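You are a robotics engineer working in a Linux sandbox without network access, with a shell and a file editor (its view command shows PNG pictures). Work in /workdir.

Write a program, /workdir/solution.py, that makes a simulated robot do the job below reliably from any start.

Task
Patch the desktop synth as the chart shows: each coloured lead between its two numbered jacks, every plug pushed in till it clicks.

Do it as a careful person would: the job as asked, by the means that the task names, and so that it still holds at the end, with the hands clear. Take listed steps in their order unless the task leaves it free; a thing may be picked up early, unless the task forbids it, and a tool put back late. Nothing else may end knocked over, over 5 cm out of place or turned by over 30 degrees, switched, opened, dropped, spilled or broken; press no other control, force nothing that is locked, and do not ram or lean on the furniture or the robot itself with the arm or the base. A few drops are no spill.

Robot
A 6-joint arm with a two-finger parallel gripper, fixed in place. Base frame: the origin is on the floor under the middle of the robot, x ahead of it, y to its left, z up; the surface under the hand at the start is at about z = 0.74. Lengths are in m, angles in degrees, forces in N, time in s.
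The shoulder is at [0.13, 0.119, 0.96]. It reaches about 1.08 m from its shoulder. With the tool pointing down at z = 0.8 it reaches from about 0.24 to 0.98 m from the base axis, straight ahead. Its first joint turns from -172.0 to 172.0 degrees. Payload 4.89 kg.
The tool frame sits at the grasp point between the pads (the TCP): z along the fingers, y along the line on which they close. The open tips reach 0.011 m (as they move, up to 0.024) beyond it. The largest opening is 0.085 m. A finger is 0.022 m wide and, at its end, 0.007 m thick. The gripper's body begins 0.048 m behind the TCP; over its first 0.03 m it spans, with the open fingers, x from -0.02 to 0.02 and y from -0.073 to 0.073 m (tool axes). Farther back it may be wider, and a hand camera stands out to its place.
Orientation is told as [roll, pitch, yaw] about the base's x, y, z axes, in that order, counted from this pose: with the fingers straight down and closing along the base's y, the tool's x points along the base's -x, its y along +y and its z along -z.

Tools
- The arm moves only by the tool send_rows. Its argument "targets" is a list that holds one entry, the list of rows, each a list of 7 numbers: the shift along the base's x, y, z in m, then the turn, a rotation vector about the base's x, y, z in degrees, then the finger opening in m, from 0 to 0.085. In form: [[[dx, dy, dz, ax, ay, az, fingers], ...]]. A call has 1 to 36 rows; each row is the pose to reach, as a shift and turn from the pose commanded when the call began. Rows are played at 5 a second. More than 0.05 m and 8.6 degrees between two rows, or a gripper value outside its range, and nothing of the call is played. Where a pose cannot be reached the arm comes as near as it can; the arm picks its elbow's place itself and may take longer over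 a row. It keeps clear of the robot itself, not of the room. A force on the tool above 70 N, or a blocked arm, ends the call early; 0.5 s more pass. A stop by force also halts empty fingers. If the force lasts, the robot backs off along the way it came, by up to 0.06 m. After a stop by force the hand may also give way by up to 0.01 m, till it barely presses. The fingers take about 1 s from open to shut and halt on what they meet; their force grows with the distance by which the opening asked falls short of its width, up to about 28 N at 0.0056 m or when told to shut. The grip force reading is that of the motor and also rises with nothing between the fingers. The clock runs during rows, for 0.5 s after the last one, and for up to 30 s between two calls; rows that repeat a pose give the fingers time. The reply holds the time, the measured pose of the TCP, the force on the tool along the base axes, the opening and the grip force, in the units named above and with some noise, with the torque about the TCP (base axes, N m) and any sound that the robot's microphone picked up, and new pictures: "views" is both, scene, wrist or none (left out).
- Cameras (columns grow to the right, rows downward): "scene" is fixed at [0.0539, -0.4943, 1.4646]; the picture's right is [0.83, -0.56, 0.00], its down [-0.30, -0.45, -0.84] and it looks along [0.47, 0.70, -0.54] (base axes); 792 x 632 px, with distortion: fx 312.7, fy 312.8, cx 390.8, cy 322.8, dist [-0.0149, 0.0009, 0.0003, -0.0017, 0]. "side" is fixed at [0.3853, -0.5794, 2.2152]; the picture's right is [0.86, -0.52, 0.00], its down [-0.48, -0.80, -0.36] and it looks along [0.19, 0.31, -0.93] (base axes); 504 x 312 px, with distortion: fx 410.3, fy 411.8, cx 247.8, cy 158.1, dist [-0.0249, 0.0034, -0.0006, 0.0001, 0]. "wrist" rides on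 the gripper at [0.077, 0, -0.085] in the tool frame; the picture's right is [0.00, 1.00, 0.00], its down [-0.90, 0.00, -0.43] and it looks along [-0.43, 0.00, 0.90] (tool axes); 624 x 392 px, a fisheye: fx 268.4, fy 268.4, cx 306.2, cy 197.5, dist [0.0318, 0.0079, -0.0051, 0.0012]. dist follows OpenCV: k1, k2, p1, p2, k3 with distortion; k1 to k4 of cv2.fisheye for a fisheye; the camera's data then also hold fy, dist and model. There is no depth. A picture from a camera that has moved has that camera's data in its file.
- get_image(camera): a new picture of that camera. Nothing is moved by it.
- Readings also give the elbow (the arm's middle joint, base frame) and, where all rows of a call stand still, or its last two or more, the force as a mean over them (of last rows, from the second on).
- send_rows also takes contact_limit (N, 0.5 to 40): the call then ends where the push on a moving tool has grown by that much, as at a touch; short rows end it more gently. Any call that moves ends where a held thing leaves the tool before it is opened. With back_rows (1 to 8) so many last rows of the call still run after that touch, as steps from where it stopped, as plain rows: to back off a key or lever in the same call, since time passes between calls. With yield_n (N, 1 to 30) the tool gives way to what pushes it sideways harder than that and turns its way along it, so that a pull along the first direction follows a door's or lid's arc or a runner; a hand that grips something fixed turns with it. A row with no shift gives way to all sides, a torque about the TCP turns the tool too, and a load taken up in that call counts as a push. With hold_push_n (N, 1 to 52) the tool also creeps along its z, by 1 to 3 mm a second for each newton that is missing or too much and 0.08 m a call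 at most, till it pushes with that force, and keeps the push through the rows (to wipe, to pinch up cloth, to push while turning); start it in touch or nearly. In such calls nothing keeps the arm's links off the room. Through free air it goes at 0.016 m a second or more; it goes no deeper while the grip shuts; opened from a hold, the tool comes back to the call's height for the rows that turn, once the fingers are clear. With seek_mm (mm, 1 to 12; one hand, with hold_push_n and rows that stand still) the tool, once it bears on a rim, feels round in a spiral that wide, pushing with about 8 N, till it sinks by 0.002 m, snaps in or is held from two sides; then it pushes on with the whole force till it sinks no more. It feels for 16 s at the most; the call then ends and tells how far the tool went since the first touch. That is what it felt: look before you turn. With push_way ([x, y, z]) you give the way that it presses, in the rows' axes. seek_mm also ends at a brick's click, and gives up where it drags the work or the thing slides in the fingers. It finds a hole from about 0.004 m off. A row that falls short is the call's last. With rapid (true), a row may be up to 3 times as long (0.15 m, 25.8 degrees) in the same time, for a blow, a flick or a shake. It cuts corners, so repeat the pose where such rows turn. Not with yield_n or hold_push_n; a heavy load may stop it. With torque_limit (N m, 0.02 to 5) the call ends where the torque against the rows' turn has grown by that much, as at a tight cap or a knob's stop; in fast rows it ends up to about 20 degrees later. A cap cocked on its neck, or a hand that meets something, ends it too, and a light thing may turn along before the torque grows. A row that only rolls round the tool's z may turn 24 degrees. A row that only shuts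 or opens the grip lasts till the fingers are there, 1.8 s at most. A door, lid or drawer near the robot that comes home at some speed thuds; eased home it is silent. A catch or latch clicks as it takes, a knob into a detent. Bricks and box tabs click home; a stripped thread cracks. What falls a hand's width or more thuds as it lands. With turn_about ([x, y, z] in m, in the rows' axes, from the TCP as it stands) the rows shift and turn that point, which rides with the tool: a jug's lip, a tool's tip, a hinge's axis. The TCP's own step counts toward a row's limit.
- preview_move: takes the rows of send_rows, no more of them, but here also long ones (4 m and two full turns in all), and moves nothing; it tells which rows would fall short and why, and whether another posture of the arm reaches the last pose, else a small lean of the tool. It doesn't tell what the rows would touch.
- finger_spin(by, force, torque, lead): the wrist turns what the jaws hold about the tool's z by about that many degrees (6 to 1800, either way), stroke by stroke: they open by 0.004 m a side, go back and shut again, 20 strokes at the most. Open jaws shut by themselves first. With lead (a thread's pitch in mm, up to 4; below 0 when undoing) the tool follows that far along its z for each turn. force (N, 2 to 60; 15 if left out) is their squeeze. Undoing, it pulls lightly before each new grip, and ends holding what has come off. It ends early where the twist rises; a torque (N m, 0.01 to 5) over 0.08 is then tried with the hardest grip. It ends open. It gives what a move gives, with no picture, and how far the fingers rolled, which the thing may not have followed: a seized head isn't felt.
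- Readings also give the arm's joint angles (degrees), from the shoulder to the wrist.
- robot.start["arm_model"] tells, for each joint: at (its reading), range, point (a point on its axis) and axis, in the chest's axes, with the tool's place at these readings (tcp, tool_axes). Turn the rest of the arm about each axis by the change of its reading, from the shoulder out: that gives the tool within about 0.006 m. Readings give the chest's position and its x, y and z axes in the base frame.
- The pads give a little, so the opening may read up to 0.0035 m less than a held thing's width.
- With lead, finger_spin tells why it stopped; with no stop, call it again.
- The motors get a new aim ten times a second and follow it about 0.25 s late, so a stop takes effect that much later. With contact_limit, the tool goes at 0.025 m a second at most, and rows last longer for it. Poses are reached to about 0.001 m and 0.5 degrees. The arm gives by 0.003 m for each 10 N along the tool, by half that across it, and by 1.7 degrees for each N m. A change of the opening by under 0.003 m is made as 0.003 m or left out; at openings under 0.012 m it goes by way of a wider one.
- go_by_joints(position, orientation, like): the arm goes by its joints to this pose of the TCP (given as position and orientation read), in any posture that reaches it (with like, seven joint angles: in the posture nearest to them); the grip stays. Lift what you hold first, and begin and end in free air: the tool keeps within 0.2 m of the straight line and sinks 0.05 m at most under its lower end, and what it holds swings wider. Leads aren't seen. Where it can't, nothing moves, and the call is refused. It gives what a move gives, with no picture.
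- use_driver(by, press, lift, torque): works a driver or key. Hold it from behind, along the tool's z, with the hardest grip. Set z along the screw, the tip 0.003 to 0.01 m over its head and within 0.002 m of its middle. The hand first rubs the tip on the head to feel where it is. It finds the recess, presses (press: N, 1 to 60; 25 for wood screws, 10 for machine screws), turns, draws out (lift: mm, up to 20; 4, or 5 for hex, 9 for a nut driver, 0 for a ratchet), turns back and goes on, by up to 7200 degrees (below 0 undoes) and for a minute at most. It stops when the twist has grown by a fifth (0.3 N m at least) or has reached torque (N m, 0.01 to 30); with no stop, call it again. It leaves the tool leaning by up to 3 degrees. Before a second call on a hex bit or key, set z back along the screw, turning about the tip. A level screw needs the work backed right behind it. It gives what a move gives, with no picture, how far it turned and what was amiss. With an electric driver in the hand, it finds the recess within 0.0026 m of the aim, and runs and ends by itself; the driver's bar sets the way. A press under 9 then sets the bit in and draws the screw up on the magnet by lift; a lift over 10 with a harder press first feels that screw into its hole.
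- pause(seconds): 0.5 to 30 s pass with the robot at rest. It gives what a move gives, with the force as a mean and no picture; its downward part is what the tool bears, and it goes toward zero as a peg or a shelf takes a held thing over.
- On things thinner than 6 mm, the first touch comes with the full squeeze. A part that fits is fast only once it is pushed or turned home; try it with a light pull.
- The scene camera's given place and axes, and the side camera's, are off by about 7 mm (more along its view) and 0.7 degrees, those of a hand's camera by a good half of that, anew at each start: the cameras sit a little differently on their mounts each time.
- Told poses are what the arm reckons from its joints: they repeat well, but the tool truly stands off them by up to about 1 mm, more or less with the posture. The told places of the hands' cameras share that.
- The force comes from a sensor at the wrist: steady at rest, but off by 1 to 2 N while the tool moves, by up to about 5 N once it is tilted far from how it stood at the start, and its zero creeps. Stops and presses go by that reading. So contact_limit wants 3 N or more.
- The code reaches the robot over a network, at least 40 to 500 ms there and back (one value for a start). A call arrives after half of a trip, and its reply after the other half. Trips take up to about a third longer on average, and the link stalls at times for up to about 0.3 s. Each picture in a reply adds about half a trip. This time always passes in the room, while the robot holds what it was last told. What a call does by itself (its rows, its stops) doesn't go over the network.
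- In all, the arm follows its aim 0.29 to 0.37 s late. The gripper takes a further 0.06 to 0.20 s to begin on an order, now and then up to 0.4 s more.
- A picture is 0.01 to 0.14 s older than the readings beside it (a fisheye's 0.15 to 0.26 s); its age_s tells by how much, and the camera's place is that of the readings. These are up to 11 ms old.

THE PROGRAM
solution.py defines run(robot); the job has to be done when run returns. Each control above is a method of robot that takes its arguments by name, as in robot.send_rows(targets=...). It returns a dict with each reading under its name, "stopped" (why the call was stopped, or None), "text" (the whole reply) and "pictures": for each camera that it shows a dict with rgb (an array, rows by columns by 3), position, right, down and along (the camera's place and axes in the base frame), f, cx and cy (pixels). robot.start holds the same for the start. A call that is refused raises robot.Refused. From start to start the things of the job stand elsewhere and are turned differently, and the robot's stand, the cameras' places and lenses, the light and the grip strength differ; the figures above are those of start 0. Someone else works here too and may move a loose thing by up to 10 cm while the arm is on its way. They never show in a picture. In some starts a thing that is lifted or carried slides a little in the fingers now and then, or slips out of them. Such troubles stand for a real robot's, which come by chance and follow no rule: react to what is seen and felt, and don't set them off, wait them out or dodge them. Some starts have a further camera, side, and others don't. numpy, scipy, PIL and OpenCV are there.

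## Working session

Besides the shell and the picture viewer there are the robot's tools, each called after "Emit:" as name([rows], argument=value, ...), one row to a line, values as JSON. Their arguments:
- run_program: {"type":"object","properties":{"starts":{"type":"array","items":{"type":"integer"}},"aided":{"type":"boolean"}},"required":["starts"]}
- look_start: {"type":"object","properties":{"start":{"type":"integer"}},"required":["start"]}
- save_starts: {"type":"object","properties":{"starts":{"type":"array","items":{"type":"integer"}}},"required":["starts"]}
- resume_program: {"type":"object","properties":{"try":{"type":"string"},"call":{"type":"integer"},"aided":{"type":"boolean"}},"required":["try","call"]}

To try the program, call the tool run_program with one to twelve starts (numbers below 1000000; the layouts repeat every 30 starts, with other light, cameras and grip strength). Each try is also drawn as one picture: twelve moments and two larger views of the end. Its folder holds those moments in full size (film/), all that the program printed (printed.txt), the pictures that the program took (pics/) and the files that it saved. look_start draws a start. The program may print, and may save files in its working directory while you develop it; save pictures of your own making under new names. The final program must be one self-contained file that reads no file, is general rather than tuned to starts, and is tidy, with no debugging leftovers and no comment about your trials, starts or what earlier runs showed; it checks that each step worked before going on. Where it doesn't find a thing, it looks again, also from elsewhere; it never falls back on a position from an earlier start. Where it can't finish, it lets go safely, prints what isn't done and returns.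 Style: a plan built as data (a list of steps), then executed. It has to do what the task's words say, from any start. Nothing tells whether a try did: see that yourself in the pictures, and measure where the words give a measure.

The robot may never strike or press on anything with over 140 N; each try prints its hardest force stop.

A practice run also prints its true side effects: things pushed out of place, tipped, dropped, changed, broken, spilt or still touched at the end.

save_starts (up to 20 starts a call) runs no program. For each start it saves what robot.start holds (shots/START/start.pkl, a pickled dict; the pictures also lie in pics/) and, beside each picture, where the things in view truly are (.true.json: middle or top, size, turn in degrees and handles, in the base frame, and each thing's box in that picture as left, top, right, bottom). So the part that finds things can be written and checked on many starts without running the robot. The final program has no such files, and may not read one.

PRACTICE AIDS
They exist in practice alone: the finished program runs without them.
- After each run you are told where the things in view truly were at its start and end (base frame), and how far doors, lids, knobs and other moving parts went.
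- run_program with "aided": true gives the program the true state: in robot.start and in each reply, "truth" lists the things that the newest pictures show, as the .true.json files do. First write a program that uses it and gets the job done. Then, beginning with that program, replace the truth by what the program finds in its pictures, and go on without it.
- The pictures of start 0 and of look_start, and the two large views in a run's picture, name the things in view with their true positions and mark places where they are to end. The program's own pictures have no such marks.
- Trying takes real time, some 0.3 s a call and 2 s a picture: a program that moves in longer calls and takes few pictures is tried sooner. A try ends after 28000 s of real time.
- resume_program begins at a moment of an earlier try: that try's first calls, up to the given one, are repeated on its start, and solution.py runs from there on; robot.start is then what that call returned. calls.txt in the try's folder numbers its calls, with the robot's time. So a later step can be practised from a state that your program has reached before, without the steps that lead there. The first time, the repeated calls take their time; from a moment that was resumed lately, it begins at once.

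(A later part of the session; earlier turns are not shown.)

```bash
cd /workdir && sed -n 1,420p solution.py
```

```text
"""Patch the desktop synth as its chart shows.

Each lead is lifted by one plug and laid out in front of the panel.  That plug is pushed into its
jack, and the other is then picked off the bench for the second jack.

Places on the bench are told in the synth's frame: the origin is the middle jack, u points into
the panel, v to the left along it and h up.  A hand pose is [x, y, z, yaw, tilt, roll] of the spot
between the fingertips where a plug is held.  Lengths are in metres and angles in degrees.
"""
from collections import Counter
from dataclasses import dataclass, replace
from itertools import product

import cv2
import numpy as np
from scipy.optimize import least_squares, minimize
from scipy.spatial.transform import Rotation
from scipy.stats import theilslopes

UP = np.array([0.0, 0.0, 1.0])
FINGERS_DOWN = np.diag([-1.0, 1.0, -1.0])

# The synth, its board and the bench.
JACKS = 13
PITCH = 0.034
JACK_RINGS = [(0.0036, 0.1), (0.0079, 0.8), (0.0105, 0.2), (0.0125, 1.0)]  # radius, brightness
BENCH_Z = 0.74
BENCH_H, BOARD_H, TOP_H = -0.060, -0.045, 0.087
SYNTH_U, SYNTH_V = (-0.011, 0.080), (-0.236, 0.236)
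BOARD_U, BOARD_V = (-0.040, 0.305), (-0.412, 0.495)
BENCH_U, BENCH_V = (-0.230, 0.320), (-0.470, 0.550)
OBSTACLES = [(SYNTH_U, SYNTH_V, TOP_H), (BOARD_U, BOARD_V, BOARD_H),
             ((0.31, 0.60), (0.06, 0.52), 0.21),  # the chart
             ((-0.40, 0.60), (0.52, 0.90), 0.10),  # the furniture beside the bench
             ((-0.40, 0.60), (-0.90, -0.48), 0.11)]

# The chart, which stands behind the board and has a row of dots for the jacks.
CHART_ROW = (0.37, 0.29, 0.13)
CHART_PITCH = 0.025
CHART_DOTS = ([(0.0062, 0.0), (0.0100, 1.0)], [(0.0053, 1.0), (0.0068, 0.0), (0.0095, 0.6)])

# A plug, measured along its axis from the spot where it is held.
RADIUS = 0.007
COLLAR, PIN = 0.022, 0.030
BODY_PROFILE = [(-0.036, 0.002), (-0.0145, 0.002), (-0.014, 0.0034), (-0.0075, 0.0034),
                (-0.004, RADIUS), (0.020, RADIUS)]  # place, radius
METAL_PROFILE = [(0.020, RADIUS), (COLLAR, RADIUS), (0.0225, 0.0032), (0.051, 0.0032)]

# Colours, as the logarithms of red and of blue over green; a lead's are told against the wood's.
WOOD = (0.19, -0.35)
HUES = {"red": (1.0, 0.18), "yellow": (0.03, -1.1), "blue": (-0.56, 0.95),
        "green": (-0.97, -0.35), "white": (-0.125, 0.26)}

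# The arm and its hand.
SHOULDER = np.array([0.06, 0.0, 0.96])
ARM_OFFSET, WRIST_OFFSET, WRIST_LENGTH = 0.1333, 0.0997, 0.242
ARM_SPAN = (0.151, 0.817)
HOLD_DEPTH = 0.020  # from the TCP to the held plug's axis
HAND_SECTIONS = [(-0.0046, 0.011, 0.021), (0.030, 0.012, 0.028), (0.042, 0.020, 0.047),
                 (0.090, 0.022, 0.066), (0.110, 0.040, 0.052), (0.200, 0.045, 0.045)]  # up, half sizes
CAMERA_BOX = [(-0.105, -0.065), (-0.020, 0.020), (0.100, 0.140)]
TILT = 10.0  # leaning back keeps the fingers off the knobs
OPEN, AJAR, SHUT = 0.028, 0.022, 0.0


class Setback(Exception):
    """A step did not work out, and the plan has to be made anew."""


def turn(axis, degrees):
    return Rotation.from_euler(axis, degrees, degrees=True).as_matrix()


def wrap(angle, middle=0.0):
    return (angle - middle + 180.0) % 360.0 - 180.0 + middle


def direction(yaw, rise=0.0):
    yaw, rise = np.radians(yaw), np.radians(rise)
    return np.array([np.cos(yaw) * np.cos(rise), np.sin(yaw) * np.cos(rise), np.sin(rise)])


def bearing(vector):
    return np.degrees(np.arctan2(vector[1], vector[0]))


def shifted(pose, shift):
    return np.r_[pose[:3] + shift, pose[3:]]


# ---------------------------------------------------------------- the arm

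def hand_axes(pose):
    """The ways ahead, to the left and up along the hand, which rolls about the plug's axis."""
    return turn("ZXY", [pose[3], pose[5], -pose[4]])


def tool_frame(pose):
    """The TCP's place and axes at a hand pose."""
    axes = hand_axes(pose) @ FINGERS_DOWN
    return pose[:3] - HOLD_DEPTH * axes[:, 2], axes


def hand_points():
    """Points all over the hand, in its own axes."""
    heights, longs, wides = np.transpose(HAND_SECTIONS)
    body = [(x * np.interp(z, heights, longs), y * np.interp(z, heights, wides), z)
            for z in np.union1d(heights, np.arange(0, heights[-1], 0.01))
            for x, y in product((-1, 0, 1), np.linspace(-1, 1, 7))]
    return np.array(body + list(product(*CAMERA_BOX)))


HAND = hand_points()


def posture(pose):
    """The first joint's angle at a hand pose, and how far inside the arm's reach the pose lies."""
    up = hand_axes(pose)[:, 2]
    wrist = pose[:3] + (HOLD_DEPTH + WRIST_LENGTH) * up - SHOULDER
    radius = np.hypot(*wrist[:2])
    swing = bearing(wrist) - np.degrees(np.arcsin(min(ARM_OFFSET / radius, 1)))
    side = direction(swing + 90)
    back = np.cross(up, side)
    span = np.linalg.norm(wrist - ARM_OFFSET * side + WRIST_OFFSET * back / np.linalg.norm(back))
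    return swing, min(span - ARM_SPAN[0], ARM_SPAN[1] - span, radius - 1.5 * ARM_OFFSET)


def slack(pose):
    return posture(pose)[1]


def unwound(pose):
    """The pose with its yaw inside the range of the wrist's last joint."""
    swing = posture(pose)[0]
    return np.r_[pose[:3], swing + np.clip(wrap(pose[3] - swing), -165, 165), pose[4:]]


def leant(pose):
    """The pose with the hand leaning just enough to bring it into reach."""
    lean = np.zeros(6)
    for _ in range(4):
        now = slack(pose + lean)
        if now > 0.0059:
            break
        slope = np.array([slack(pose + lean + nudge) for nudge in np.eye(6)[4:]]) - now
        lean[4:] += (0.006 - now) * slope / (slope @ slope + 1e-9)
        lean *= 35 / max(np.linalg.norm(lean), 35)
    return pose + lean


def steps_between(start, goal, step):
    """The poses, one for each row, that lead from a start to a goal."""
    fine = np.array([start] + [leant(pose) for pose in np.linspace(start, goal, 21)[1:]])
    change = np.diff(fine, axis=0)
    spin = np.linalg.norm(change[:, 3:], axis=1)
    length = np.linalg.norm(change[:, :3], axis=1) + HOLD_DEPTH * np.radians(spin)
    rows = np.r_[0, np.cumsum(np.maximum(length / step, spin / 7) + 1e-9)]
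    marks = np.linspace(0, rows[-1], int(np.ceil(rows[-1])) + 1)[1:]
    return list(np.transpose([np.interp(marks, rows, column) for column in fine.T]))


class Arm:
    """Moves the hand through poses and keeps track of the pose last commanded."""

    def __init__(self, robot):
        self.robot = robot
        self.reply = robot.start
        self.opening = min(robot.start["width"], 0.085)
        self.aim = self.pose
        self.clicks = 0

    @property
    def pose(self):
        rotation = Rotation.from_euler("xyz", self.reply["orientation"], degrees=True)
        yaw, roll, pitch = rotation.as_euler("ZXY", degrees=True)
        joints = self.reply["joint angles"]
        place = self.reply["position"] + HOLD_DEPTH * rotation.apply(-UP)
        return np.r_[place, wrap(yaw, joints[0] - joints[-1]), -pitch, roll]

    @property
    def holds_plug(self):
        return self.opening == SHUT and 0.0105 < self.reply["width"] < 0.0165

    @property
    def holds_something(self):
        return self.opening == SHUT and self.reply["width"] > 0.001

    def rows(self, poses):
        start, start_axes = tool_frame(self.aim)
        rows = []
        for place, axes in map(tool_frame, poses):
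            spin = Rotation.from_matrix(axes @ start_axes.T).as_rotvec(degrees=True)
            rows.append([*map(float, place - start), *map(float, spin), float(self.opening)])
        return [rows]

    def move(self, *way, opening=None, step=0.045, ease=1, rest=0, views="none", **options):
        """Go through the poses, and tell whether the hand got to the end unhindered.

        Averaging over `ease` rows keeps a hanging lead from swinging; `rest` rows stand still.
        """
        if opening is not None:
            self.opening = opening
        poses = [self.aim]
        for goal in way:
            poses += steps_between(poses[-1], goal, step)
        padded = [poses[0]] * (ease - 1) + poses[1:] + [poses[-1]] * (ease - 1 + rest)
        poses = [np.mean(padded[k:k + ease], axis=0) for k in range(len(padded) - ease + 1)]
        while poses:
            count = 1
            while count < min(36, len(poses)) and abs(poses[count][3] - self.aim[3]) < 150:
                count += 1
            part, poses = poses[:count], poses[count:]
            self.reply = self.robot.send_rows(
                targets=self.rows(part), views="none" if poses else views, **options)
            self.clicks += "snap" in str(self.reply.get("heard", ""))
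            if self.reply["stopped"] or "out of reach" in self.reply["text"]:
                self.aim = self.pose
                return False
            self.aim = part[-1]
        if rest and not options:
            self.aim = (self.aim + self.pose) / 2
        return True

    def grip(self, opening):
        self.move(self.aim, opening=opening, rest=2)


# ---------------------------------------------------------------- pictures

class View:
    """A picture with its camera model; `fix` is a shift and turn that mend the camera's mount."""

    def __init__(self, picture, fix=np.zeros(6)):
        self.rgb = picture["rgb"]
        self.fisheye = picture.get("model") == "fisheye"
        self.dist = np.asarray(picture["dist"], float)
        self.focal = np.array([picture["f"], picture["fy"]])
        self.middle = np.array([picture["cx"], picture["cy"]])
        self.told_place = np.asarray(picture["position"], float)
        told = np.stack([picture["right"], picture["down"], picture["along"]], 1)
        self.told_axes = Rotation.from_matrix(told).as_matrix()
        self.mend(fix)

    def mend(self, fix):
        self.place = self.told_place + self.told_axes @ fix[:3]
        self.axes = self.told_axes @ Rotation.from_rotvec(fix[3:]).as_matrix()
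        return self

    def project(self, points):
        local, k = (np.asarray(points, float) - self.place) @ self.axes, self.dist
        radius = np.hypot(local[..., 0], local[..., 1]) + 1e-12
        angle = np.arctan2(radius, local[..., 2])
        if self.fisheye:
            q = angle * angle
            bent = angle * (1 + q * (k[0] + q * (k[1] + q * (k[2] + q * k[3]))))
        else:
            slope = np.tan(np.minimum(angle, 1.2))
            q = slope * slope
            bent = slope * (1 + q * (k[0] + q * (k[1] + q * k[4])))
        return local[..., :2] * (bent / radius)[..., None] * self.focal + self.middle

    def onto(self, pixels, point, normal):
        """Where the rays of the wrist camera's pixels meet a plane."""
        flat, k = (np.asarray(pixels, float) - self.middle) / self.focal, self.dist
        angle = radius = np.hypot(flat[..., 0], flat[..., 1]) + 1e-12
        for _ in range(6):
            q = angle * angle
            angle = radius / (1 + q * (k[0] + q * (k[1] + q * (k[2] + q * k[3]))))
        rays = np.concatenate([flat * (np.sin(angle) / radius)[..., None],
                               np.cos(angle)[..., None]], -1) @ self.axes.T
        return self.place + rays * ((point - self.place) @ normal / (rays @ normal))[..., None]

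    def sample(self, points, image=None, how=cv2.INTER_LINEAR):
        pixels = self.project(points).astype(np.float32)
        return cv2.remap(self.rgb if image is None else image, pixels[..., 0], pixels[..., 1], how)

    def clear(self):
        """The part of the picture that neither the lens's rim nor the hand hides."""
        row, column = np.indices(self.rgb.shape[:2]) - self.middle[::-1, None, None]
        hidden = (row > 20) | (np.hypot(row, column) > 1.14 * self.focal[0])
        return np.uint8(~(hidden & self.fisheye))


def grid(origin, across, down, across_range, down_range, size):
    a, b = np.meshgrid(np.arange(*across_range, size), np.arange(*down_range, size))
    return origin + a[..., None] * across + b[..., None] * down


def peaks(score, least, apart):
    """The local maxima of a map, to a fraction of a cell."""
    tops = (score >= cv2.dilate(score, np.ones((apart, apart), np.uint8))) & (score > least)
    y, x = np.nonzero(tops[1:-1, 1:-1])
    y, x = y + 1, x + 1

    def offset(before, after):
        return 0.5 * (before - after) / np.minimum(before - 2 * score[y, x] + after, -1e-9)

    return np.stack([x + offset(score[y, x - 1], score[y, x + 1]),
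                     y + offset(score[y - 1, x], score[y + 1, x])], 1)


def ring_score(image, size, rings, blur):
    """How well the surroundings of each cell correlate with a pattern of rings."""
    outer = rings[-1][0]
    line = np.arange(-int(outer / size), int(outer / size) + 1) * size
    radius = np.hypot(*np.meshgrid(line, line))
    pattern = np.full(radius.shape, rings[-1][1], np.float32)
    for edge, value in rings[::-1]:
        pattern += (value - pattern) * np.clip((edge - radius) / size + 0.5, 0, 1)
    pattern = cv2.GaussianBlur(pattern, (0, 0), blur / size)
    weight = (radius <= outer).astype(np.float32) / (radius <= outer).sum()
    pattern -= (pattern * weight).sum()
    mean, square = cv2.filter2D(image, -1, weight), cv2.filter2D(image * image, -1, weight)
    spread = (np.maximum(square - mean * mean, 0) + 4) * (pattern * pattern * weight).sum()
    return cv2.filter2D(image, -1, pattern * weight) / np.sqrt(spread)


def find_row(points, along, pitch, slack):
    """How well, from 0 to 1, some of the points make an even row of JACKS, and that row's ends."""
    best, ends = 0, None
    share = np.linspace(0, 1, JACKS)[:, None]
    for first in points:
        length = np.linalg.norm(points - first, axis=1)
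        fits = np.abs(length / (JACKS - 1) / pitch - 1) < slack
        for last in points[fits & ((points - first) @ along > 0.96 * length)]:
            row = first + share * (last - first)
            miss = np.linalg.norm(row[:, None] - points, axis=2).min(1) / pitch
            score = np.clip(1 - (miss / 0.15) ** 2, 0, 1).mean()
            if score > best:
                best, ends = score, (first, last)
    return best, ends


# ---------------------------------------------------------------- the synth

class Synth:
    """The synth's frame in the robot's."""

    def __init__(self, origin, yaw):
        self.origin, self.yaw, self.axes = np.array(origin, float), yaw, turn("z", yaw)
        self.inward, self.left = self.axes[:, 0], self.axes[:, 1]

    def point(self, u, v, h):
        return self.origin + self.axes @ [u, v, h]

    def local(self, points):
        return (points - self.origin) @ self.axes

    def pose(self, u, v, h, heading=0.0, tilt=TILT, roll=0.0):
        return np.r_[self.point(u, v, h), self.yaw + heading, tilt, roll]

    def jacks(self):
        return self.origin + jack_v(np.arange(1, JACKS + 1))[:, None] * self.left

    def ground(self, points):
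        """The height of what lies under each point."""
        u, v, _ = np.moveaxis(self.local(points), -1, 0)
        over = [(us[0] < u) & (u < us[1]) & (vs[0] < v) & (v < vs[1])
                for us, vs in ((SYNTH_U, SYNTH_V), (BOARD_U, BOARD_V))]
        return self.origin[2] + np.select(over, [TOP_H, BOARD_H], BENCH_H)

    def shows(self, point, eye):
        """Whether a point can be seen past the synth."""
        ray = np.linspace(point, eye, 40)
        return bool(np.all(ray[:, 2] > self.ground(ray)))


def jack_v(jack):
    return ((JACKS + 1) / 2 - jack) * PITCH


def guess_synth(views):
    """The likeliest place of the synth and its score: the top is a long dark strip on the bench."""
    size, reach = 0.008, 1.2
    top = grid((BENCH_Z - BENCH_H + TOP_H) * UP, direction(0), direction(90),
               (-reach, reach), (-reach, reach), size)
    layers = []
    for view in views:
        red = np.log(cv2.GaussianBlur(view.rgb[..., 0].astype(np.float32), (0, 0), 1.0) + 12)
        rays = top - view.place
        seen = view.sample(top, view.clear(), cv2.INTER_NEAREST) * (
            rays @ view.axes[:, 2] > 0.42 * np.linalg.norm(rays, axis=-1))
        red = view.sample(top, red)
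        layers.append(np.dstack([red * seen, red * red * seen, seen]).astype(np.float32))

    def patch(layer, wide, long, du, dv):
        total, square, share = np.roll(layer[wide, long], (-dv, -du), (0, 1)).transpose(2, 0, 1)
        mean = total / np.maximum(share, 1e-3)
        return mean, np.sqrt(np.maximum(square / np.maximum(share, 1e-3) - mean ** 2, 0)), share

    us, vs, guesses = np.arange(0.2, 1.0, size), np.arange(-0.85, 0.85, size), []
    for yaw in range(-180, 180, 3):
        axes = turn("z", yaw)[:2, :2]
        warp = np.c_[axes, (axes @ [us[0], vs[0]] + reach) / size]
        votes = 0
        for layer in layers:
            turned = cv2.warpAffine(layer, warp, (len(us), len(vs)),
                                    flags=cv2.INTER_LINEAR | cv2.WARP_INVERSE_MAP)
            boxes = {box: cv2.blur(turned, box) for box in ((9, 11), (3, 11), (9, 3))}
            score = 0
            for dv in (-22, -11, 0, 11, 22):
                dark, spread, share = patch(boxes, 9, 11, 0, dv)
                behind, _, behind_share = patch(boxes, 3, 11, 8, dv)
                before, _, before_share = patch(boxes, 3, 11, -9, dv)
                contrast = np.minimum(behind, before + 0.3) - dark - spread * (dv != 0) - 0.2
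                score += share * np.minimum(behind_share, before_share) * contrast.clip(-0.4, 0.8)
                if abs(dv) == 22:
                    beyond, _, beyond_share = patch(boxes, 9, 3, 0, 32 * np.sign(dv))
                    score += share * beyond_share * (beyond - dark - spread - 0.2).clip(-0.4, 0.6)
            votes += np.maximum(score, 0)
        votes[np.abs(vs) > 0.55] = votes[:, :12] = votes[:, -12:] = 0
        row, column = np.unravel_index(np.argmax(votes), votes.shape)
        origin = np.r_[axes @ [us[column] - 0.043, vs[row]], BENCH_Z - BENCH_H]
        guesses.append((Synth(origin, yaw), votes[row, column]))
    return max(guesses, key=lambda guess: guess[1])


def jack_marks(view, origin, left, reach, least):
    """The pixels at which things like jacks show on the panel's plane."""
    size = 0.0007
```

Emit:
run_program(starts=[92,93,94,95,96,97,98,99,100,103], aided=false)

```text
start 92: the program ran to its end; ended at 617 s after 258 calls; force stops 0; side effects: none; picture: runs/029_start92/film.png
truly, at the start (base frame, m): red synth lead middle [0.624, 0.191, 0.758]; red synth plug middle [0.727, 0.213, 0.762], turned -89.0 degrees; red synth plug middle [0.728, 0.173, 0.762], turned -89.0 degrees; yellow synth lead middle [0.626, 0.111, 0.758]; yellow synth plug middle [0.729, 0.133, 0.762], turned -89.0 degrees; yellow synth plug middle [0.73, 0.093, 0.762], turned -89.0 degrees; blue synth lead middle [0.627, 0.031, 0.758]; blue synth plug middle [0.73, 0.053, 0.762], turned -89.0 degrees; blue synth plug middle [0.731, 0.013, 0.762], turned -89.0 degrees; green synth lead middle [0.639, -0.541, 0.758]; green synth plug middle [0.742, -0.519, 0.762], turned -89.0 degrees; green synth plug middle [0.743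, -0.559, 0.762], turned -89.0 degrees; white synth lead middle [0.641, -0.623, 0.758]; white synth plug middle [0.744, -0.601, 0.762], turned -89.0 degrees; white synth plug middle [0.745, -0.641, 0.762], turned -89.0 degrees; desktop synth middle [0.518, -0.26, 0.821], turned -89.0 degrees
truly, at the end (base frame, m): red synth lead middle [0.388, -0.112, 0.78]; red synth plug middle [0.475, -0.125, 0.8], turned -89.0 degrees; red synth plug middle [0.473, -0.057, 0.8], turned -89.0 degrees; yellow synth lead middle [0.38, -0.195, 0.771]; yellow synth plug middle [0.475, -0.159, 0.8], turned -89.0 degrees; yellow synth plug middle [0.477, -0.227, 0.8], turned -89.0 degrees; blue synth lead middle [0.38, -0.244, 0.774]; blue synth plug middle [0.476, -0.193, 0.8], turned -89.0 degrees; blue synth plug middle [0.477, -0.295, 0.8], turned -89.0 degrees; green synth lead middle [0.382, -0.362, 0.772]; green synth plug middle [0.479, -0.329, 0.8], turned -89.0 degrees; green synth plug middle [0.479, -0.397, 0.8], turned -89.0 degrees; white synth lead middle [0.384, -0.412, 0.774]; white synth plug middle [0.48, -0.363, 0.8], turned -89.0 degrees; white synth plug middle [0.481, -0.465, 0.8], turned -88.0 degrees; desktop synth middle [0.518, -0.26, 0.821], turned -89.0 degrees
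truly, parts that move: kitchen scale tare button slides from 0 (shut) to 2 (open) mm: -0 at the start, -0 to -0 on the way, -0 at the end

start 93: the program ran to its end; ended at 565 s after 242 calls; force stops 0; side effects: none; picture: runs/029_start93/film.png
truly, at the start (base frame, m): red synth lead middle [0.708, 0.244, 0.758]; red synth plug middle [0.812, 0.262, 0.762], turned -91.0 degrees; red synth plug middle [0.811, 0.222, 0.762], turned -91.0 degrees; yellow synth lead middle [0.707, 0.164, 0.758]; yellow synth plug middle [0.81, 0.182, 0.762], turned -91.0 degrees; yellow synth plug middle [0.809, 0.142, 0.762], turned -91.0 degrees; blue synth lead middle [0.705, 0.085, 0.758]; blue synth plug middle [0.809, 0.102, 0.762], turned -91.0 degrees; blue synth plug middle [0.808, 0.062, 0.762], turned -91.0 degrees; green synth lead middle [0.693, -0.488, 0.758]; green synth plug middle [0.797, -0.47, 0.762], turned -91.0 degrees; green synth plug middle [0.797, -0.51, 0.762], turned -91.0 degrees; white synth lead middle [0.692, -0.57, 0.758]; white synth plug middle [0.796, -0.552, 0.762], turned -91.0 degrees; white synth plug middle [0.795, -0.592, 0.762], turned -91.0 degrees; desktop synth middle [0.584, -0.202, 0.821], turned -91.0 degrees
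truly, at the end (base frame, m): red synth lead middle [0.45, -0.03, 0.773]; red synth plug middle [0.547, 0.003, 0.8], turned -91.0 degrees; red synth plug middle [0.546, -0.065, 0.8], turned -91.0 degrees; yellow synth lead middle [0.449, -0.13, 0.771]; yellow synth plug middle [0.545, -0.099, 0.8], turned -91.0 degrees; yellow synth plug middle [0.544, -0.167, 0.8], turned -91.0 degrees; blue synth lead middle [0.447, -0.181, 0.774]; blue synth plug middle [0.544, -0.133, 0.8], turned -91.0 degrees; blue synth plug middle [0.542, -0.235, 0.8], turned -91.0 degrees; green synth lead middle [0.445, -0.299, 0.772]; green synth plug middle [0.542, -0.269, 0.8], turned -91.0 degrees; green synth plug middle [0.541, -0.337, 0.8], turned -91.0 degrees; white synth lead middle [0.444, -0.351, 0.774]; white synth plug middle [0.541, -0.303, 0.8], turned -91.0 degrees; white synth plug middle [0.539, -0.405, 0.8], turned -91.0 degrees; desktop synth middle [0.584, -0.202, 0.821], turned -91.0 degrees

start 94: the program ran to its end; ended at 614 s after 238 calls; force stops 0; side effects: none; picture: runs/029_start94/film.png
truly, at the start (base frame, m): red synth lead middle [0.695, 0.235, 0.758]; red synth plug middle [0.798, 0.255, 0.762], turned -90.0 degrees; red synth plug middle [0.798, 0.215, 0.762], turned -90.0 degrees; yellow synth lead middle [0.695, 0.155, 0.758]; yellow synth plug middle [0.798, 0.175, 0.762], turned -90.0 degrees; yellow synth plug middle [0.798, 0.135, 0.762], turned -90.0 degrees; blue synth lead middle [0.694, 0.076, 0.758]; blue synth plug middle [0.798, 0.095, 0.762], turned -90.0 degrees; blue synth plug middle [0.798, 0.055, 0.762], turned -90.0 degrees; green synth lead middle [0.694, -0.497, 0.758]; green synth plug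 middle [0.798, -0.477, 0.762], turned -90.0 degrees; green synth plug middle [0.798, -0.517, 0.762], turned -90.0 degrees; white synth lead middle [0.695, -0.579, 0.758]; white synth plug middle [0.798, -0.559, 0.762], turned -90.0 degrees; white synth plug middle [0.798, -0.599, 0.762], turned -90.0 degrees; kitchen scale tare button middle [0.644, 0.495, 0.899], slid to -0.0 (shut 0.0, open 0.002)
truly, at the end (base frame, m): red synth lead middle [0.442, -0.044, 0.773]; red synth plug middle [0.538, -0.009, 0.8], turned -90.0 degrees; red synth plug middle [0.538, -0.077, 0.8], turned -90.0 degrees; yellow synth lead middle [0.443, -0.143, 0.771]; yellow synth plug middle [0.538, -0.111, 0.8], turned -90.0 degrees; yellow synth plug middle [0.538, -0.179, 0.8], turned -90.0 degrees; blue synth lead middle [0.442, -0.194, 0.774]; blue synth plug middle [0.538, -0.145, 0.8], turned -90.0 degrees; blue synth plug middle [0.539, -0.247, 0.8], turned -90.0 degrees; green synth lead middle [0.442, -0.313, 0.772]; green synth plug middle [0.539, -0.281, 0.8], turned -90.0 degrees; green synth plug middle [0.539, -0.349, 0.8], turned -90.0 degrees; white synth lead middle [0.442, -0.364, 0.775]; white synth plug middle [0.539, -0.315, 0.8], turned -90.0 degrees; white synth plug middle [0.539, -0.417, 0.8], turned -90.0 degrees; desktop synth middle [0.579, -0.213, 0.821], turned -90.0 degrees
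truly, parts that move: kitchen scale tare button slides from 0 (shut) to 2 (open) mm: -0 at the start, -0 to -0 on the way, -0 at the end; heated propagator lamp switch turns from 0 (shut) to 48 (open) degrees: -0 at the start, -0 to -0 on the way, -0 at the end; heated propagator warmth selector turns from 0 (shut) to 150 (open) degrees: 0 at the start, 0 to 0 on the way, 0 at the end

start 95: the program ran to its end; ended at 630 s after 249 calls; force stops 0; side effects: none; picture: runs/029_start95/film.png
truly, at the start (base frame, m): red synth lead middle [0.755, 0.238, 0.758]; red synth plug middle [0.858, 0.258, 0.762], turned -90.0 degrees; red synth plug middle [0.858, 0.218, 0.762], turned -90.0 degrees; yellow synth lead middle [0.755, 0.158, 0.758]; yellow synth plug middle [0.858, 0.178, 0.762], turned -90.0 degrees; yellow synth plug middle [0.858, 0.138, 0.762], turned -90.0 degrees; blue synth lead middle [0.754, 0.079, 0.758]; blue synth plug middle [0.858, 0.098, 0.762], turned -90.0 degrees; blue synth plug middle [0.858, 0.058, 0.762], turned -90.0 degrees; green synth lead middle [0.754, -0.494, 0.758]; green synth plug middle [0.857, -0.474, 0.762], turned -90.0 degrees; green synth plug middle [0.857, -0.514, 0.762], turned -90.0 degrees; white synth lead middle [0.753, -0.576, 0.758]; white synth plug middle [0.857, -0.556, 0.762], turned -90.0 degrees; white synth plug middle [0.857, -0.596, 0.762], turned -90.0 degrees; cress seedling middle [0.4, -0.77, 0.913], turned 80.0 degrees
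truly, at the end (base frame, m): red synth lead middle [0.501, -0.041, 0.773]; red synth plug middle [0.597, -0.006, 0.8], turned -90.0 degrees; red synth plug middle [0.598, -0.074, 0.8], turned -90.0 degrees; yellow synth lead middle [0.502, -0.14, 0.771]; yellow synth plug middle [0.598, -0.108, 0.8], turned -90.0 degrees; yellow synth plug middle [0.598, -0.176, 0.8], turned -90.0 degrees; blue synth lead middle [0.501, -0.191, 0.774]; blue synth plug middle [0.598, -0.142, 0.8], turned -90.0 degrees; blue synth plug middle [0.597, -0.244, 0.8], turned -90.0 degrees; green synth lead middle [0.501, -0.31, 0.772]; green synth plug middle [0.598, -0.278, 0.8], turned -90.0 degrees; green synth plug middle [0.597, -0.346, 0.8], turned -90.0 degrees; white synth lead middle [0.501, -0.362, 0.775]; white synth plug middle [0.598, -0.312, 0.8], turned -90.0 degrees; white synth plug middle [0.598, -0.414, 0.8], turned -90.0 degrees; desktop synth middle [0.639, -0.21, 0.821], turned -90.0 degrees
truly, parts that move: kitchen scale tare button slides from 0 (shut) to 2 (open) mm: -0 at the start, -0 to -0 on the way, -0 at the end; heated propagator warmth selector turns from 0 (shut) to 150 (open) degrees: 0 at the start, 0 to 0 on the way, 0 at the end

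start 96: the program ran to its end; ended at 533 s after 239 calls; force stops 0; side effects: none; picture: runs/029_start96/film.png
truly, at the start (base frame, m): red synth lead middle [0.734, 0.299, 0.758]; red synth plug middle [0.837, 0.32, 0.762], turned -90.0 degrees; red synth plug middle [0.837, 0.28, 0.762], turned -90.0 degrees; yellow synth lead middle [0.734, 0.22, 0.758]; yellow synth plug middle [0.837, 0.24, 0.762], turned -90.0 degrees; yellow synth plug middle [0.838, 0.2, 0.762], turned -90.0 degrees; blue synth lead middle [0.734, 0.14, 0.758]; blue synth plug middle [0.838, 0.16, 0.762], turned -90.0 degrees; blue synth plug middle [0.838, 0.12, 0.762], turned -90.0 degrees; green synth lead middle [0.735, -0.433, 0.758]; green synth plug middle [0.839, -0.412, 0.762], turned -90.0 degrees; green synth plug middle [0.839, -0.452, 0.762], turned -90.0 degrees; white synth lead middle [0.735, -0.515, 0.758]; white synth plug middle [0.839, -0.494, 0.762], turned -90.0 degrees; white synth plug middle [0.839, -0.534, 0.762], turned -90.0 degrees; desktop synth middle [0.619, -0.149, 0.821], turned -90.0 degrees
truly, at the end (base frame, m): red synth lead middle [0.482, 0.02, 0.772]; red synth plug middle [0.578, 0.055, 0.8], turned -90.0 degrees; red synth plug middle [0.578, -0.013, 0.8], turned -90.0 degrees; yellow synth lead middle [0.483, -0.079, 0.771]; yellow synth plug middle [0.578, -0.047, 0.8], turned -90.0 degrees; yellow synth plug middle [0.578, -0.115, 0.8], turned -90.0 degrees; blue synth lead middle [0.482, -0.13, 0.773]; blue synth plug middle [0.578, -0.081, 0.8], turned -90.0 degrees; blue synth plug middle [0.578, -0.183, 0.8], turned -90.0 degrees; green synth lead middle [0.482, -0.25, 0.772]; green synth plug middle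 [0.579, -0.217, 0.8], turned -90.0 degrees; green synth plug middle [0.579, -0.285, 0.8], turned -90.0 degrees; white synth lead middle [0.482, -0.3, 0.774]; white synth plug middle [0.579, -0.251, 0.8], turned -90.0 degrees; white synth plug middle [0.578, -0.353, 0.8], turned -90.0 degrees; desktop synth middle [0.62, -0.149, 0.821], turned -90.0 degrees
truly, parts that move: kitchen scale tare button slides from 0 (shut) to 2 (open) mm: -0 at the start, -0 to -0 on the way, -0 at the end; heated propagator lamp switch turns from 0 (shut) to 48 (open) degrees: -0 at the start, -0 to -0 on the way, -0 at the end

start 97: the program ran to its end; ended at 541 s after 258 calls; force stops 0; side effects: none; picture: runs/029_start97/film.png
truly, at the start (base frame, m): red synth lead middle [0.666, 0.211, 0.758]; red synth plug middle [0.768, 0.236, 0.762], turned -87.0 degrees; red synth plug middle [0.77, 0.196, 0.762], turned -87.0 degrees; yellow synth lead middle [0.67, 0.131, 0.758]; yellow synth plug middle [0.772, 0.156, 0.762], turned -87.0 degrees; yellow synth plug middle [0.774, 0.116, 0.762], turned -87.0 degrees; blue synth lead middle [0.674, 0.052, 0.758]; blue synth plug middle [0.776, 0.076, 0.762], turned -87.0 degrees; blue synth plug middle [0.778, 0.036, 0.762], turned -87.0 degrees; green synth lead middle [0.701, -0.52, 0.758]; green synth plug middle [0.803, -0.495, 0.762], turned -87.0 degrees; green synth plug middle [0.805, -0.535, 0.762], turned -87.0 degrees; white synth lead middle [0.705, -0.602, 0.758]; white synth plug middle [0.807, -0.577, 0.762], turned -87.0 degrees; white synth plug middle [0.809, -0.617, 0.762], turned -87.0 degrees; cress seedling middle [0.35, -0.82, 0.913], turned 80.0 degrees
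truly, at the end (base frame, m): red synth lead middle [0.427, -0.081, 0.773]; red synth plug middle [0.522, -0.04, 0.8], turned -87.0 degrees; red synth plug middle [0.525, -0.108, 0.8], turned -87.0 degrees; yellow synth lead middle [0.433, -0.182, 0.771]; yellow synth plug middle [0.527, -0.142, 0.8], turned -87.0 degrees; yellow synth plug middle [0.53, -0.21, 0.8], turned -87.0 degrees; blue synth lead middle [0.434, -0.23, 0.774]; blue synth plug middle [0.528, -0.176, 0.8], turned -87.0 degrees; blue synth plug middle [0.533, -0.278, 0.8], turned -87.0 degrees; green synth lead middle [0.44, -0.349, 0.772]; green synth plug middle [0.535, -0.312, 0.8], turned -87.0 degrees; green synth plug middle [0.538, -0.38, 0.8], turned -87.0 degrees; white synth lead middle [0.443, -0.398, 0.774]; white synth plug middle [0.536, -0.346, 0.8], turned -87.0 degrees; white synth plug middle [0.541, -0.448, 0.8], turned -87.0 degrees; desktop synth middle [0.572, -0.242, 0.821], turned -87.0 degrees
truly, parts that move: kitchen scale tare button slides from 0 (shut) to 2 (open) mm: -0 at the start, -0 to -0 on the way, -0 at the end

start 98: the program ran to its end; ended at 538 s after 240 calls; force stops 0; side effects: none; picture: runs/029_start98/film.png
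truly, at the start (base frame, m): red synth lead middle [0.638, 0.208, 0.758]; red synth plug middle [0.741, 0.231, 0.762], turned -88.0 degrees; red synth plug middle [0.742, 0.191, 0.762], turned -88.0 degrees; yellow synth lead middle [0.641, 0.128, 0.758]; yellow synth plug middle [0.743, 0.151, 0.762], turned -88.0 degrees; yellow synth plug middle [0.744, 0.111, 0.762], turned -88.0 degrees; blue synth lead middle [0.642, 0.048, 0.758]; blue synth plug middle [0.745, 0.071, 0.762], turned -88.0 degrees; blue synth plug middle [0.746, 0.031, 0.762], turned -88.0 degrees; green synth lead middle [0.658, -0.524, 0.758]; green synth plug middle [0.761, -0.501, 0.762], turned -88.0 degrees; green synth plug middle [0.762, -0.541, 0.762], turned -88.0 degrees; white synth lead middle [0.661, -0.606, 0.758]; white synth plug middle [0.764, -0.583, 0.762], turned -88.0 degrees; white synth plug middle [0.765, -0.623, 0.762], turned -88.0 degrees; kitchen scale tare button middle [0.594, 0.445, 0.899], slid to -0.0 (shut 0.0, open 0.002)
truly, at the end (base frame, m): red synth lead middle [0.393, -0.078, 0.773]; red synth plug middle [0.489, -0.04, 0.8], turned -89.0 degrees; red synth plug middle [0.491, -0.108, 0.8], turned -88.0 degrees; yellow synth lead middle [0.397, -0.178, 0.771]; yellow synth plug middle [0.492, -0.142, 0.8], turned -88.0 degrees; yellow synth plug middle [0.494, -0.21, 0.8], turned -88.0 degrees; blue synth lead middle [0.398, -0.228, 0.774]; blue synth plug middle [0.493, -0.176, 0.8], turned -88.0 degrees; blue synth plug middle [0.495, -0.278, 0.8], turned -88.0 degrees; green synth lead middle [0.401, -0.347, 0.772]; green synth plug middle [0.496, -0.312, 0.8], turned -88.0 degrees; green synth plug middle [0.498, -0.38, 0.8], turned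 -88.0 degrees; white synth lead middle [0.403, -0.398, 0.774]; white synth plug middle [0.497, -0.346, 0.8], turned -88.0 degrees; white synth plug middle [0.5, -0.448, 0.8], turned -89.0 degrees; desktop synth middle [0.536, -0.243, 0.821], turned -88.0 degrees
truly, parts that move: kitchen scale tare button slides from 0 (shut) to 2 (open) mm: -0 at the start, -0 to -0 on the way, -0 at the end; heated propagator lamp switch turns from 0 (shut) to 48 (open) degrees: -0 at the start, -0 to -0 on the way, -0 at the end

start 99: the program ran to its end; ended at 590 s after 273 calls; force stops 0; side effects: none; picture: runs/029_start99/film.png
truly, at the start (base frame, m): red synth lead middle [0.578, 0.315, 0.758]; red synth plug middle [0.68, 0.336, 0.762], turned -90.0 degrees; red synth plug middle [0.681, 0.296, 0.762], turned -89.0 degrees; yellow synth lead middle [0.578, 0.235, 0.758]; yellow synth plug middle [0.681, 0.256, 0.762], turned -90.0 degrees; yellow synth plug middle [0.682, 0.216, 0.762], turned -89.0 degrees; blue synth lead middle [0.579, 0.155, 0.758]; blue synth plug middle [0.682, 0.176, 0.762], turned -90.0 degrees; blue synth plug middle [0.682, 0.136, 0.762], turned -89.0 degrees; green synth lead middle [0.584, -0.417, 0.758]; green synth plug middle [0.687, -0.396, 0.762], turned -90.0 degrees; green synth plug middle [0.687, -0.436, 0.762], turned -89.0 degrees; white synth lead middle [0.584, -0.499, 0.758]; white synth plug middle [0.688, -0.478, 0.762], turned -90.0 degrees; white synth plug middle [0.688, -0.518, 0.762], turned -89.0 degrees; desktop synth middle [0.466, -0.134, 0.821], turned -89.0 degrees
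truly, at the end (base frame, m): red synth lead middle [0.335, 0.032, 0.774]; red synth plug middle [0.424, 0.002, 0.8], turned -90.0 degrees; red synth plug middle [0.423, 0.069, 0.8], turned -89.0 degrees; yellow synth lead middle [0.329, -0.067, 0.771]; yellow synth plug middle [0.424, -0.033, 0.8], turned -90.0 degrees; yellow synth plug middle [0.425, -0.101, 0.8], turned -89.0 degrees; blue synth lead middle [0.329, -0.118, 0.774]; blue synth plug middle [0.424, -0.067, 0.8], turned -89.0 degrees; blue synth plug middle [0.425, -0.169, 0.8], turned -89.0 degrees; green synth lead middle [0.33, -0.236, 0.772]; green synth plug middle [0.426, -0.203, 0.8], turned -89.0 degrees; green synth plug middle [0.427, -0.271, 0.8], turned -89.0 degrees; white synth lead middle [0.33, -0.287, 0.775]; white synth plug middle [0.426, -0.237, 0.8], turned -90.0 degrees; white synth plug middle [0.427, -0.339, 0.8], turned -89.0 degrees; desktop synth middle [0.466, -0.134, 0.821], turned -89.0 degrees
truly, parts that move: kitchen scale tare button slides from 0 (shut) to 2 (open) mm: -0 at the start, -0 to -0 on the way, -0 at the end; toaster browning dial turns from 0 (shut) to 250 (open) degrees: 100 at the start, 100 to 100 on the way, 100 at the end; heated propagator lamp switch turns from 0 (shut) to 48 (open) degrees: -0 at the start, -0 to -0 on the way, -0 at the end; heated propagator warmth selector turns from 0 (shut) to 150 (open) degrees: 0 at the start, 0 to 0 on the way, 0 at the end

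start 100: the program ran to its end; ended at 553 s after 242 calls; force stops 0; side effects: none; picture: runs/029_start100/film.png
truly, at the start (base frame, m): red synth lead middle [0.6, 0.242, 0.758]; red synth plug middle [0.703, 0.263, 0.762], turned -90.0 degrees; red synth plug middle [0.704, 0.223, 0.762], turned -90.0 degrees; yellow synth lead middle [0.601, 0.162, 0.758]; yellow synth plug middle [0.704, 0.183, 0.762], turned -90.0 degrees; yellow synth plug middle [0.704, 0.143, 0.762], turned -90.0 degrees; blue synth lead middle [0.601, 0.083, 0.758]; blue synth plug middle [0.704, 0.103, 0.762], turned -90.0 degrees; blue synth plug middle [0.704, 0.063, 0.762], turned -90.0 degrees; green synth lead middle [0.604, -0.49, 0.758]; green synth plug middle [0.707, -0.469, 0.762], turned -90.0 degrees; green synth plug middle [0.707, -0.509, 0.762], turned -90.0 degrees; white synth lead middle [0.604, -0.572, 0.758]; white synth plug middle [0.708, -0.551, 0.762], turned -90.0 degrees; white synth plug middle [0.708, -0.591, 0.762], turned -90.0 degrees; desktop synth middle [0.487, -0.206, 0.821], turned -90.0 degrees
truly, at the end (base frame, m): red synth lead middle [0.361, -0.058, 0.779]; red synth plug middle [0.446, -0.071, 0.8], turned -90.0 degrees; red synth plug middle [0.445, -0.003, 0.8], turned -90.0 degrees; yellow synth lead middle [0.35, -0.138, 0.771]; yellow synth plug middle [0.446, -0.105, 0.8], turned -90.0 degrees; yellow synth plug middle [0.446, -0.173, 0.8], turned -90.0 degrees; blue synth lead middle [0.35, -0.189, 0.774]; blue synth plug middle [0.446, -0.139, 0.8], turned -90.0 degrees; blue synth plug middle [0.447, -0.241, 0.8], turned -90.0 degrees; green synth lead middle [0.35, -0.308, 0.772]; green synth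 plug middle [0.447, -0.275, 0.8], turned -90.0 degrees; green synth plug middle [0.447, -0.343, 0.8], turned -90.0 degrees; white synth lead middle [0.351, -0.358, 0.775]; white synth plug middle [0.447, -0.309, 0.8], turned -90.0 degrees; white synth plug middle [0.448, -0.411, 0.8], turned -90.0 degrees; desktop synth middle [0.487, -0.206, 0.821], turned -90.0 degrees
truly, parts that move: kitchen scale tare button slides from 0 (shut) to 2 (open) mm: -0 at the start, -0 to -0 on the way, -0 at the end; heated propagator lamp switch turns from 0 (shut) to 48 (open) degrees: -0 at the start, -0 to -0 on the way, -0 at the end

start 103: the program ran to its end; ended at 535 s after 238 calls; force stops 0; side effects: none; picture: runs/029_start103/film.png
truly, at the start (base frame, m): red synth lead middle [0.67, 0.143, 0.758]; red synth plug middle [0.772, 0.166, 0.762], turned -88.0 degrees; red synth plug middle [0.774, 0.126, 0.762], turned -88.0 degrees; yellow synth lead middle [0.672, 0.063, 0.758]; yellow synth plug middle [0.775, 0.086, 0.762], turned -88.0 degrees; yellow synth plug middle [0.776, 0.046, 0.762], turned -88.0 degrees; blue synth lead middle [0.674, -0.016, 0.758]; blue synth plug middle [0.777, 0.006, 0.762], turned -88.0 degrees; blue synth plug middle [0.778, -0.034, 0.762], turned -88.0 degrees; green synth lead middle [0.69, -0.589, 0.758]; green synth plug middle [0.793, -0.566, 0.762], turned -88.0 degrees; green synth plug middle [0.794, -0.606, 0.762], turned -88.0 degrees; white synth lead middle [0.692, -0.671, 0.758]; white synth plug middle [0.795, -0.648, 0.762], turned -88.0 degrees; white synth plug middle [0.796, -0.688, 0.762], turned -88.0 degrees; kitchen scale tare button middle [0.644, 0.395, 0.899], slid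 to -0.0 (shut 0.0, open 0.002)
truly, at the end (base frame, m): red synth lead middle [0.425, -0.142, 0.773]; red synth plug middle [0.52, -0.105, 0.8], turned -88.0 degrees; red synth plug middle [0.522, -0.173, 0.8], turned -88.0 degrees; yellow synth lead middle [0.428, -0.242, 0.771]; yellow synth plug middle [0.523, -0.207, 0.8], turned -88.0 degrees; yellow synth plug middle [0.525, -0.275, 0.8], turned -88.0 degrees; blue synth lead middle [0.429, -0.293, 0.774]; blue synth plug middle [0.524, -0.241, 0.8], turned -88.0 degrees; blue synth plug middle [0.527, -0.343, 0.8], turned -88.0 degrees; green synth lead middle [0.432, -0.412, 0.772]; green synth plug middle [0.528, -0.377, 0.8], turned -88.0 degrees; green synth plug middle [0.529, -0.445, 0.8], turned -88.0 degrees; white synth lead middle [0.434, -0.462, 0.773]; white synth plug middle [0.529, -0.411, 0.8], turned -89.0 degrees; white synth plug middle [0.532, -0.513, 0.8], turned -88.0 degrees; desktop synth middle [0.567, -0.308, 0.821], turned -88.0 degrees
truly, parts that move: kitchen scale tare button slides from 0 (shut) to 2 (open) mm: -0 at the start, -0 to -0 on the way, -0 at the end; heated propagator lamp switch turns from 0 (shut) to 48 (open) degrees: -0 at the start, -0 to -0 on the way, -0 at the end
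```

```bash
cd /workdir && ls runs/029_start92 && for d in runs/029_*; do echo "$d: $(wc -c < $d/printed.txt) $(head -c 300 $d/printed.txt)"; done
```

```text
calls.txt
film
film.png
pics
printed.txt
solution.py
runs/029_start100: 0 
runs/029_start103: 0 
runs/029_start92: 0 
runs/029_start93: 0 
runs/029_start94: 0 
runs/029_start95: 0 
runs/029_start96: 0 
runs/029_start97: 0 
runs/029_start98: 0 
runs/029_start99: 0 
```

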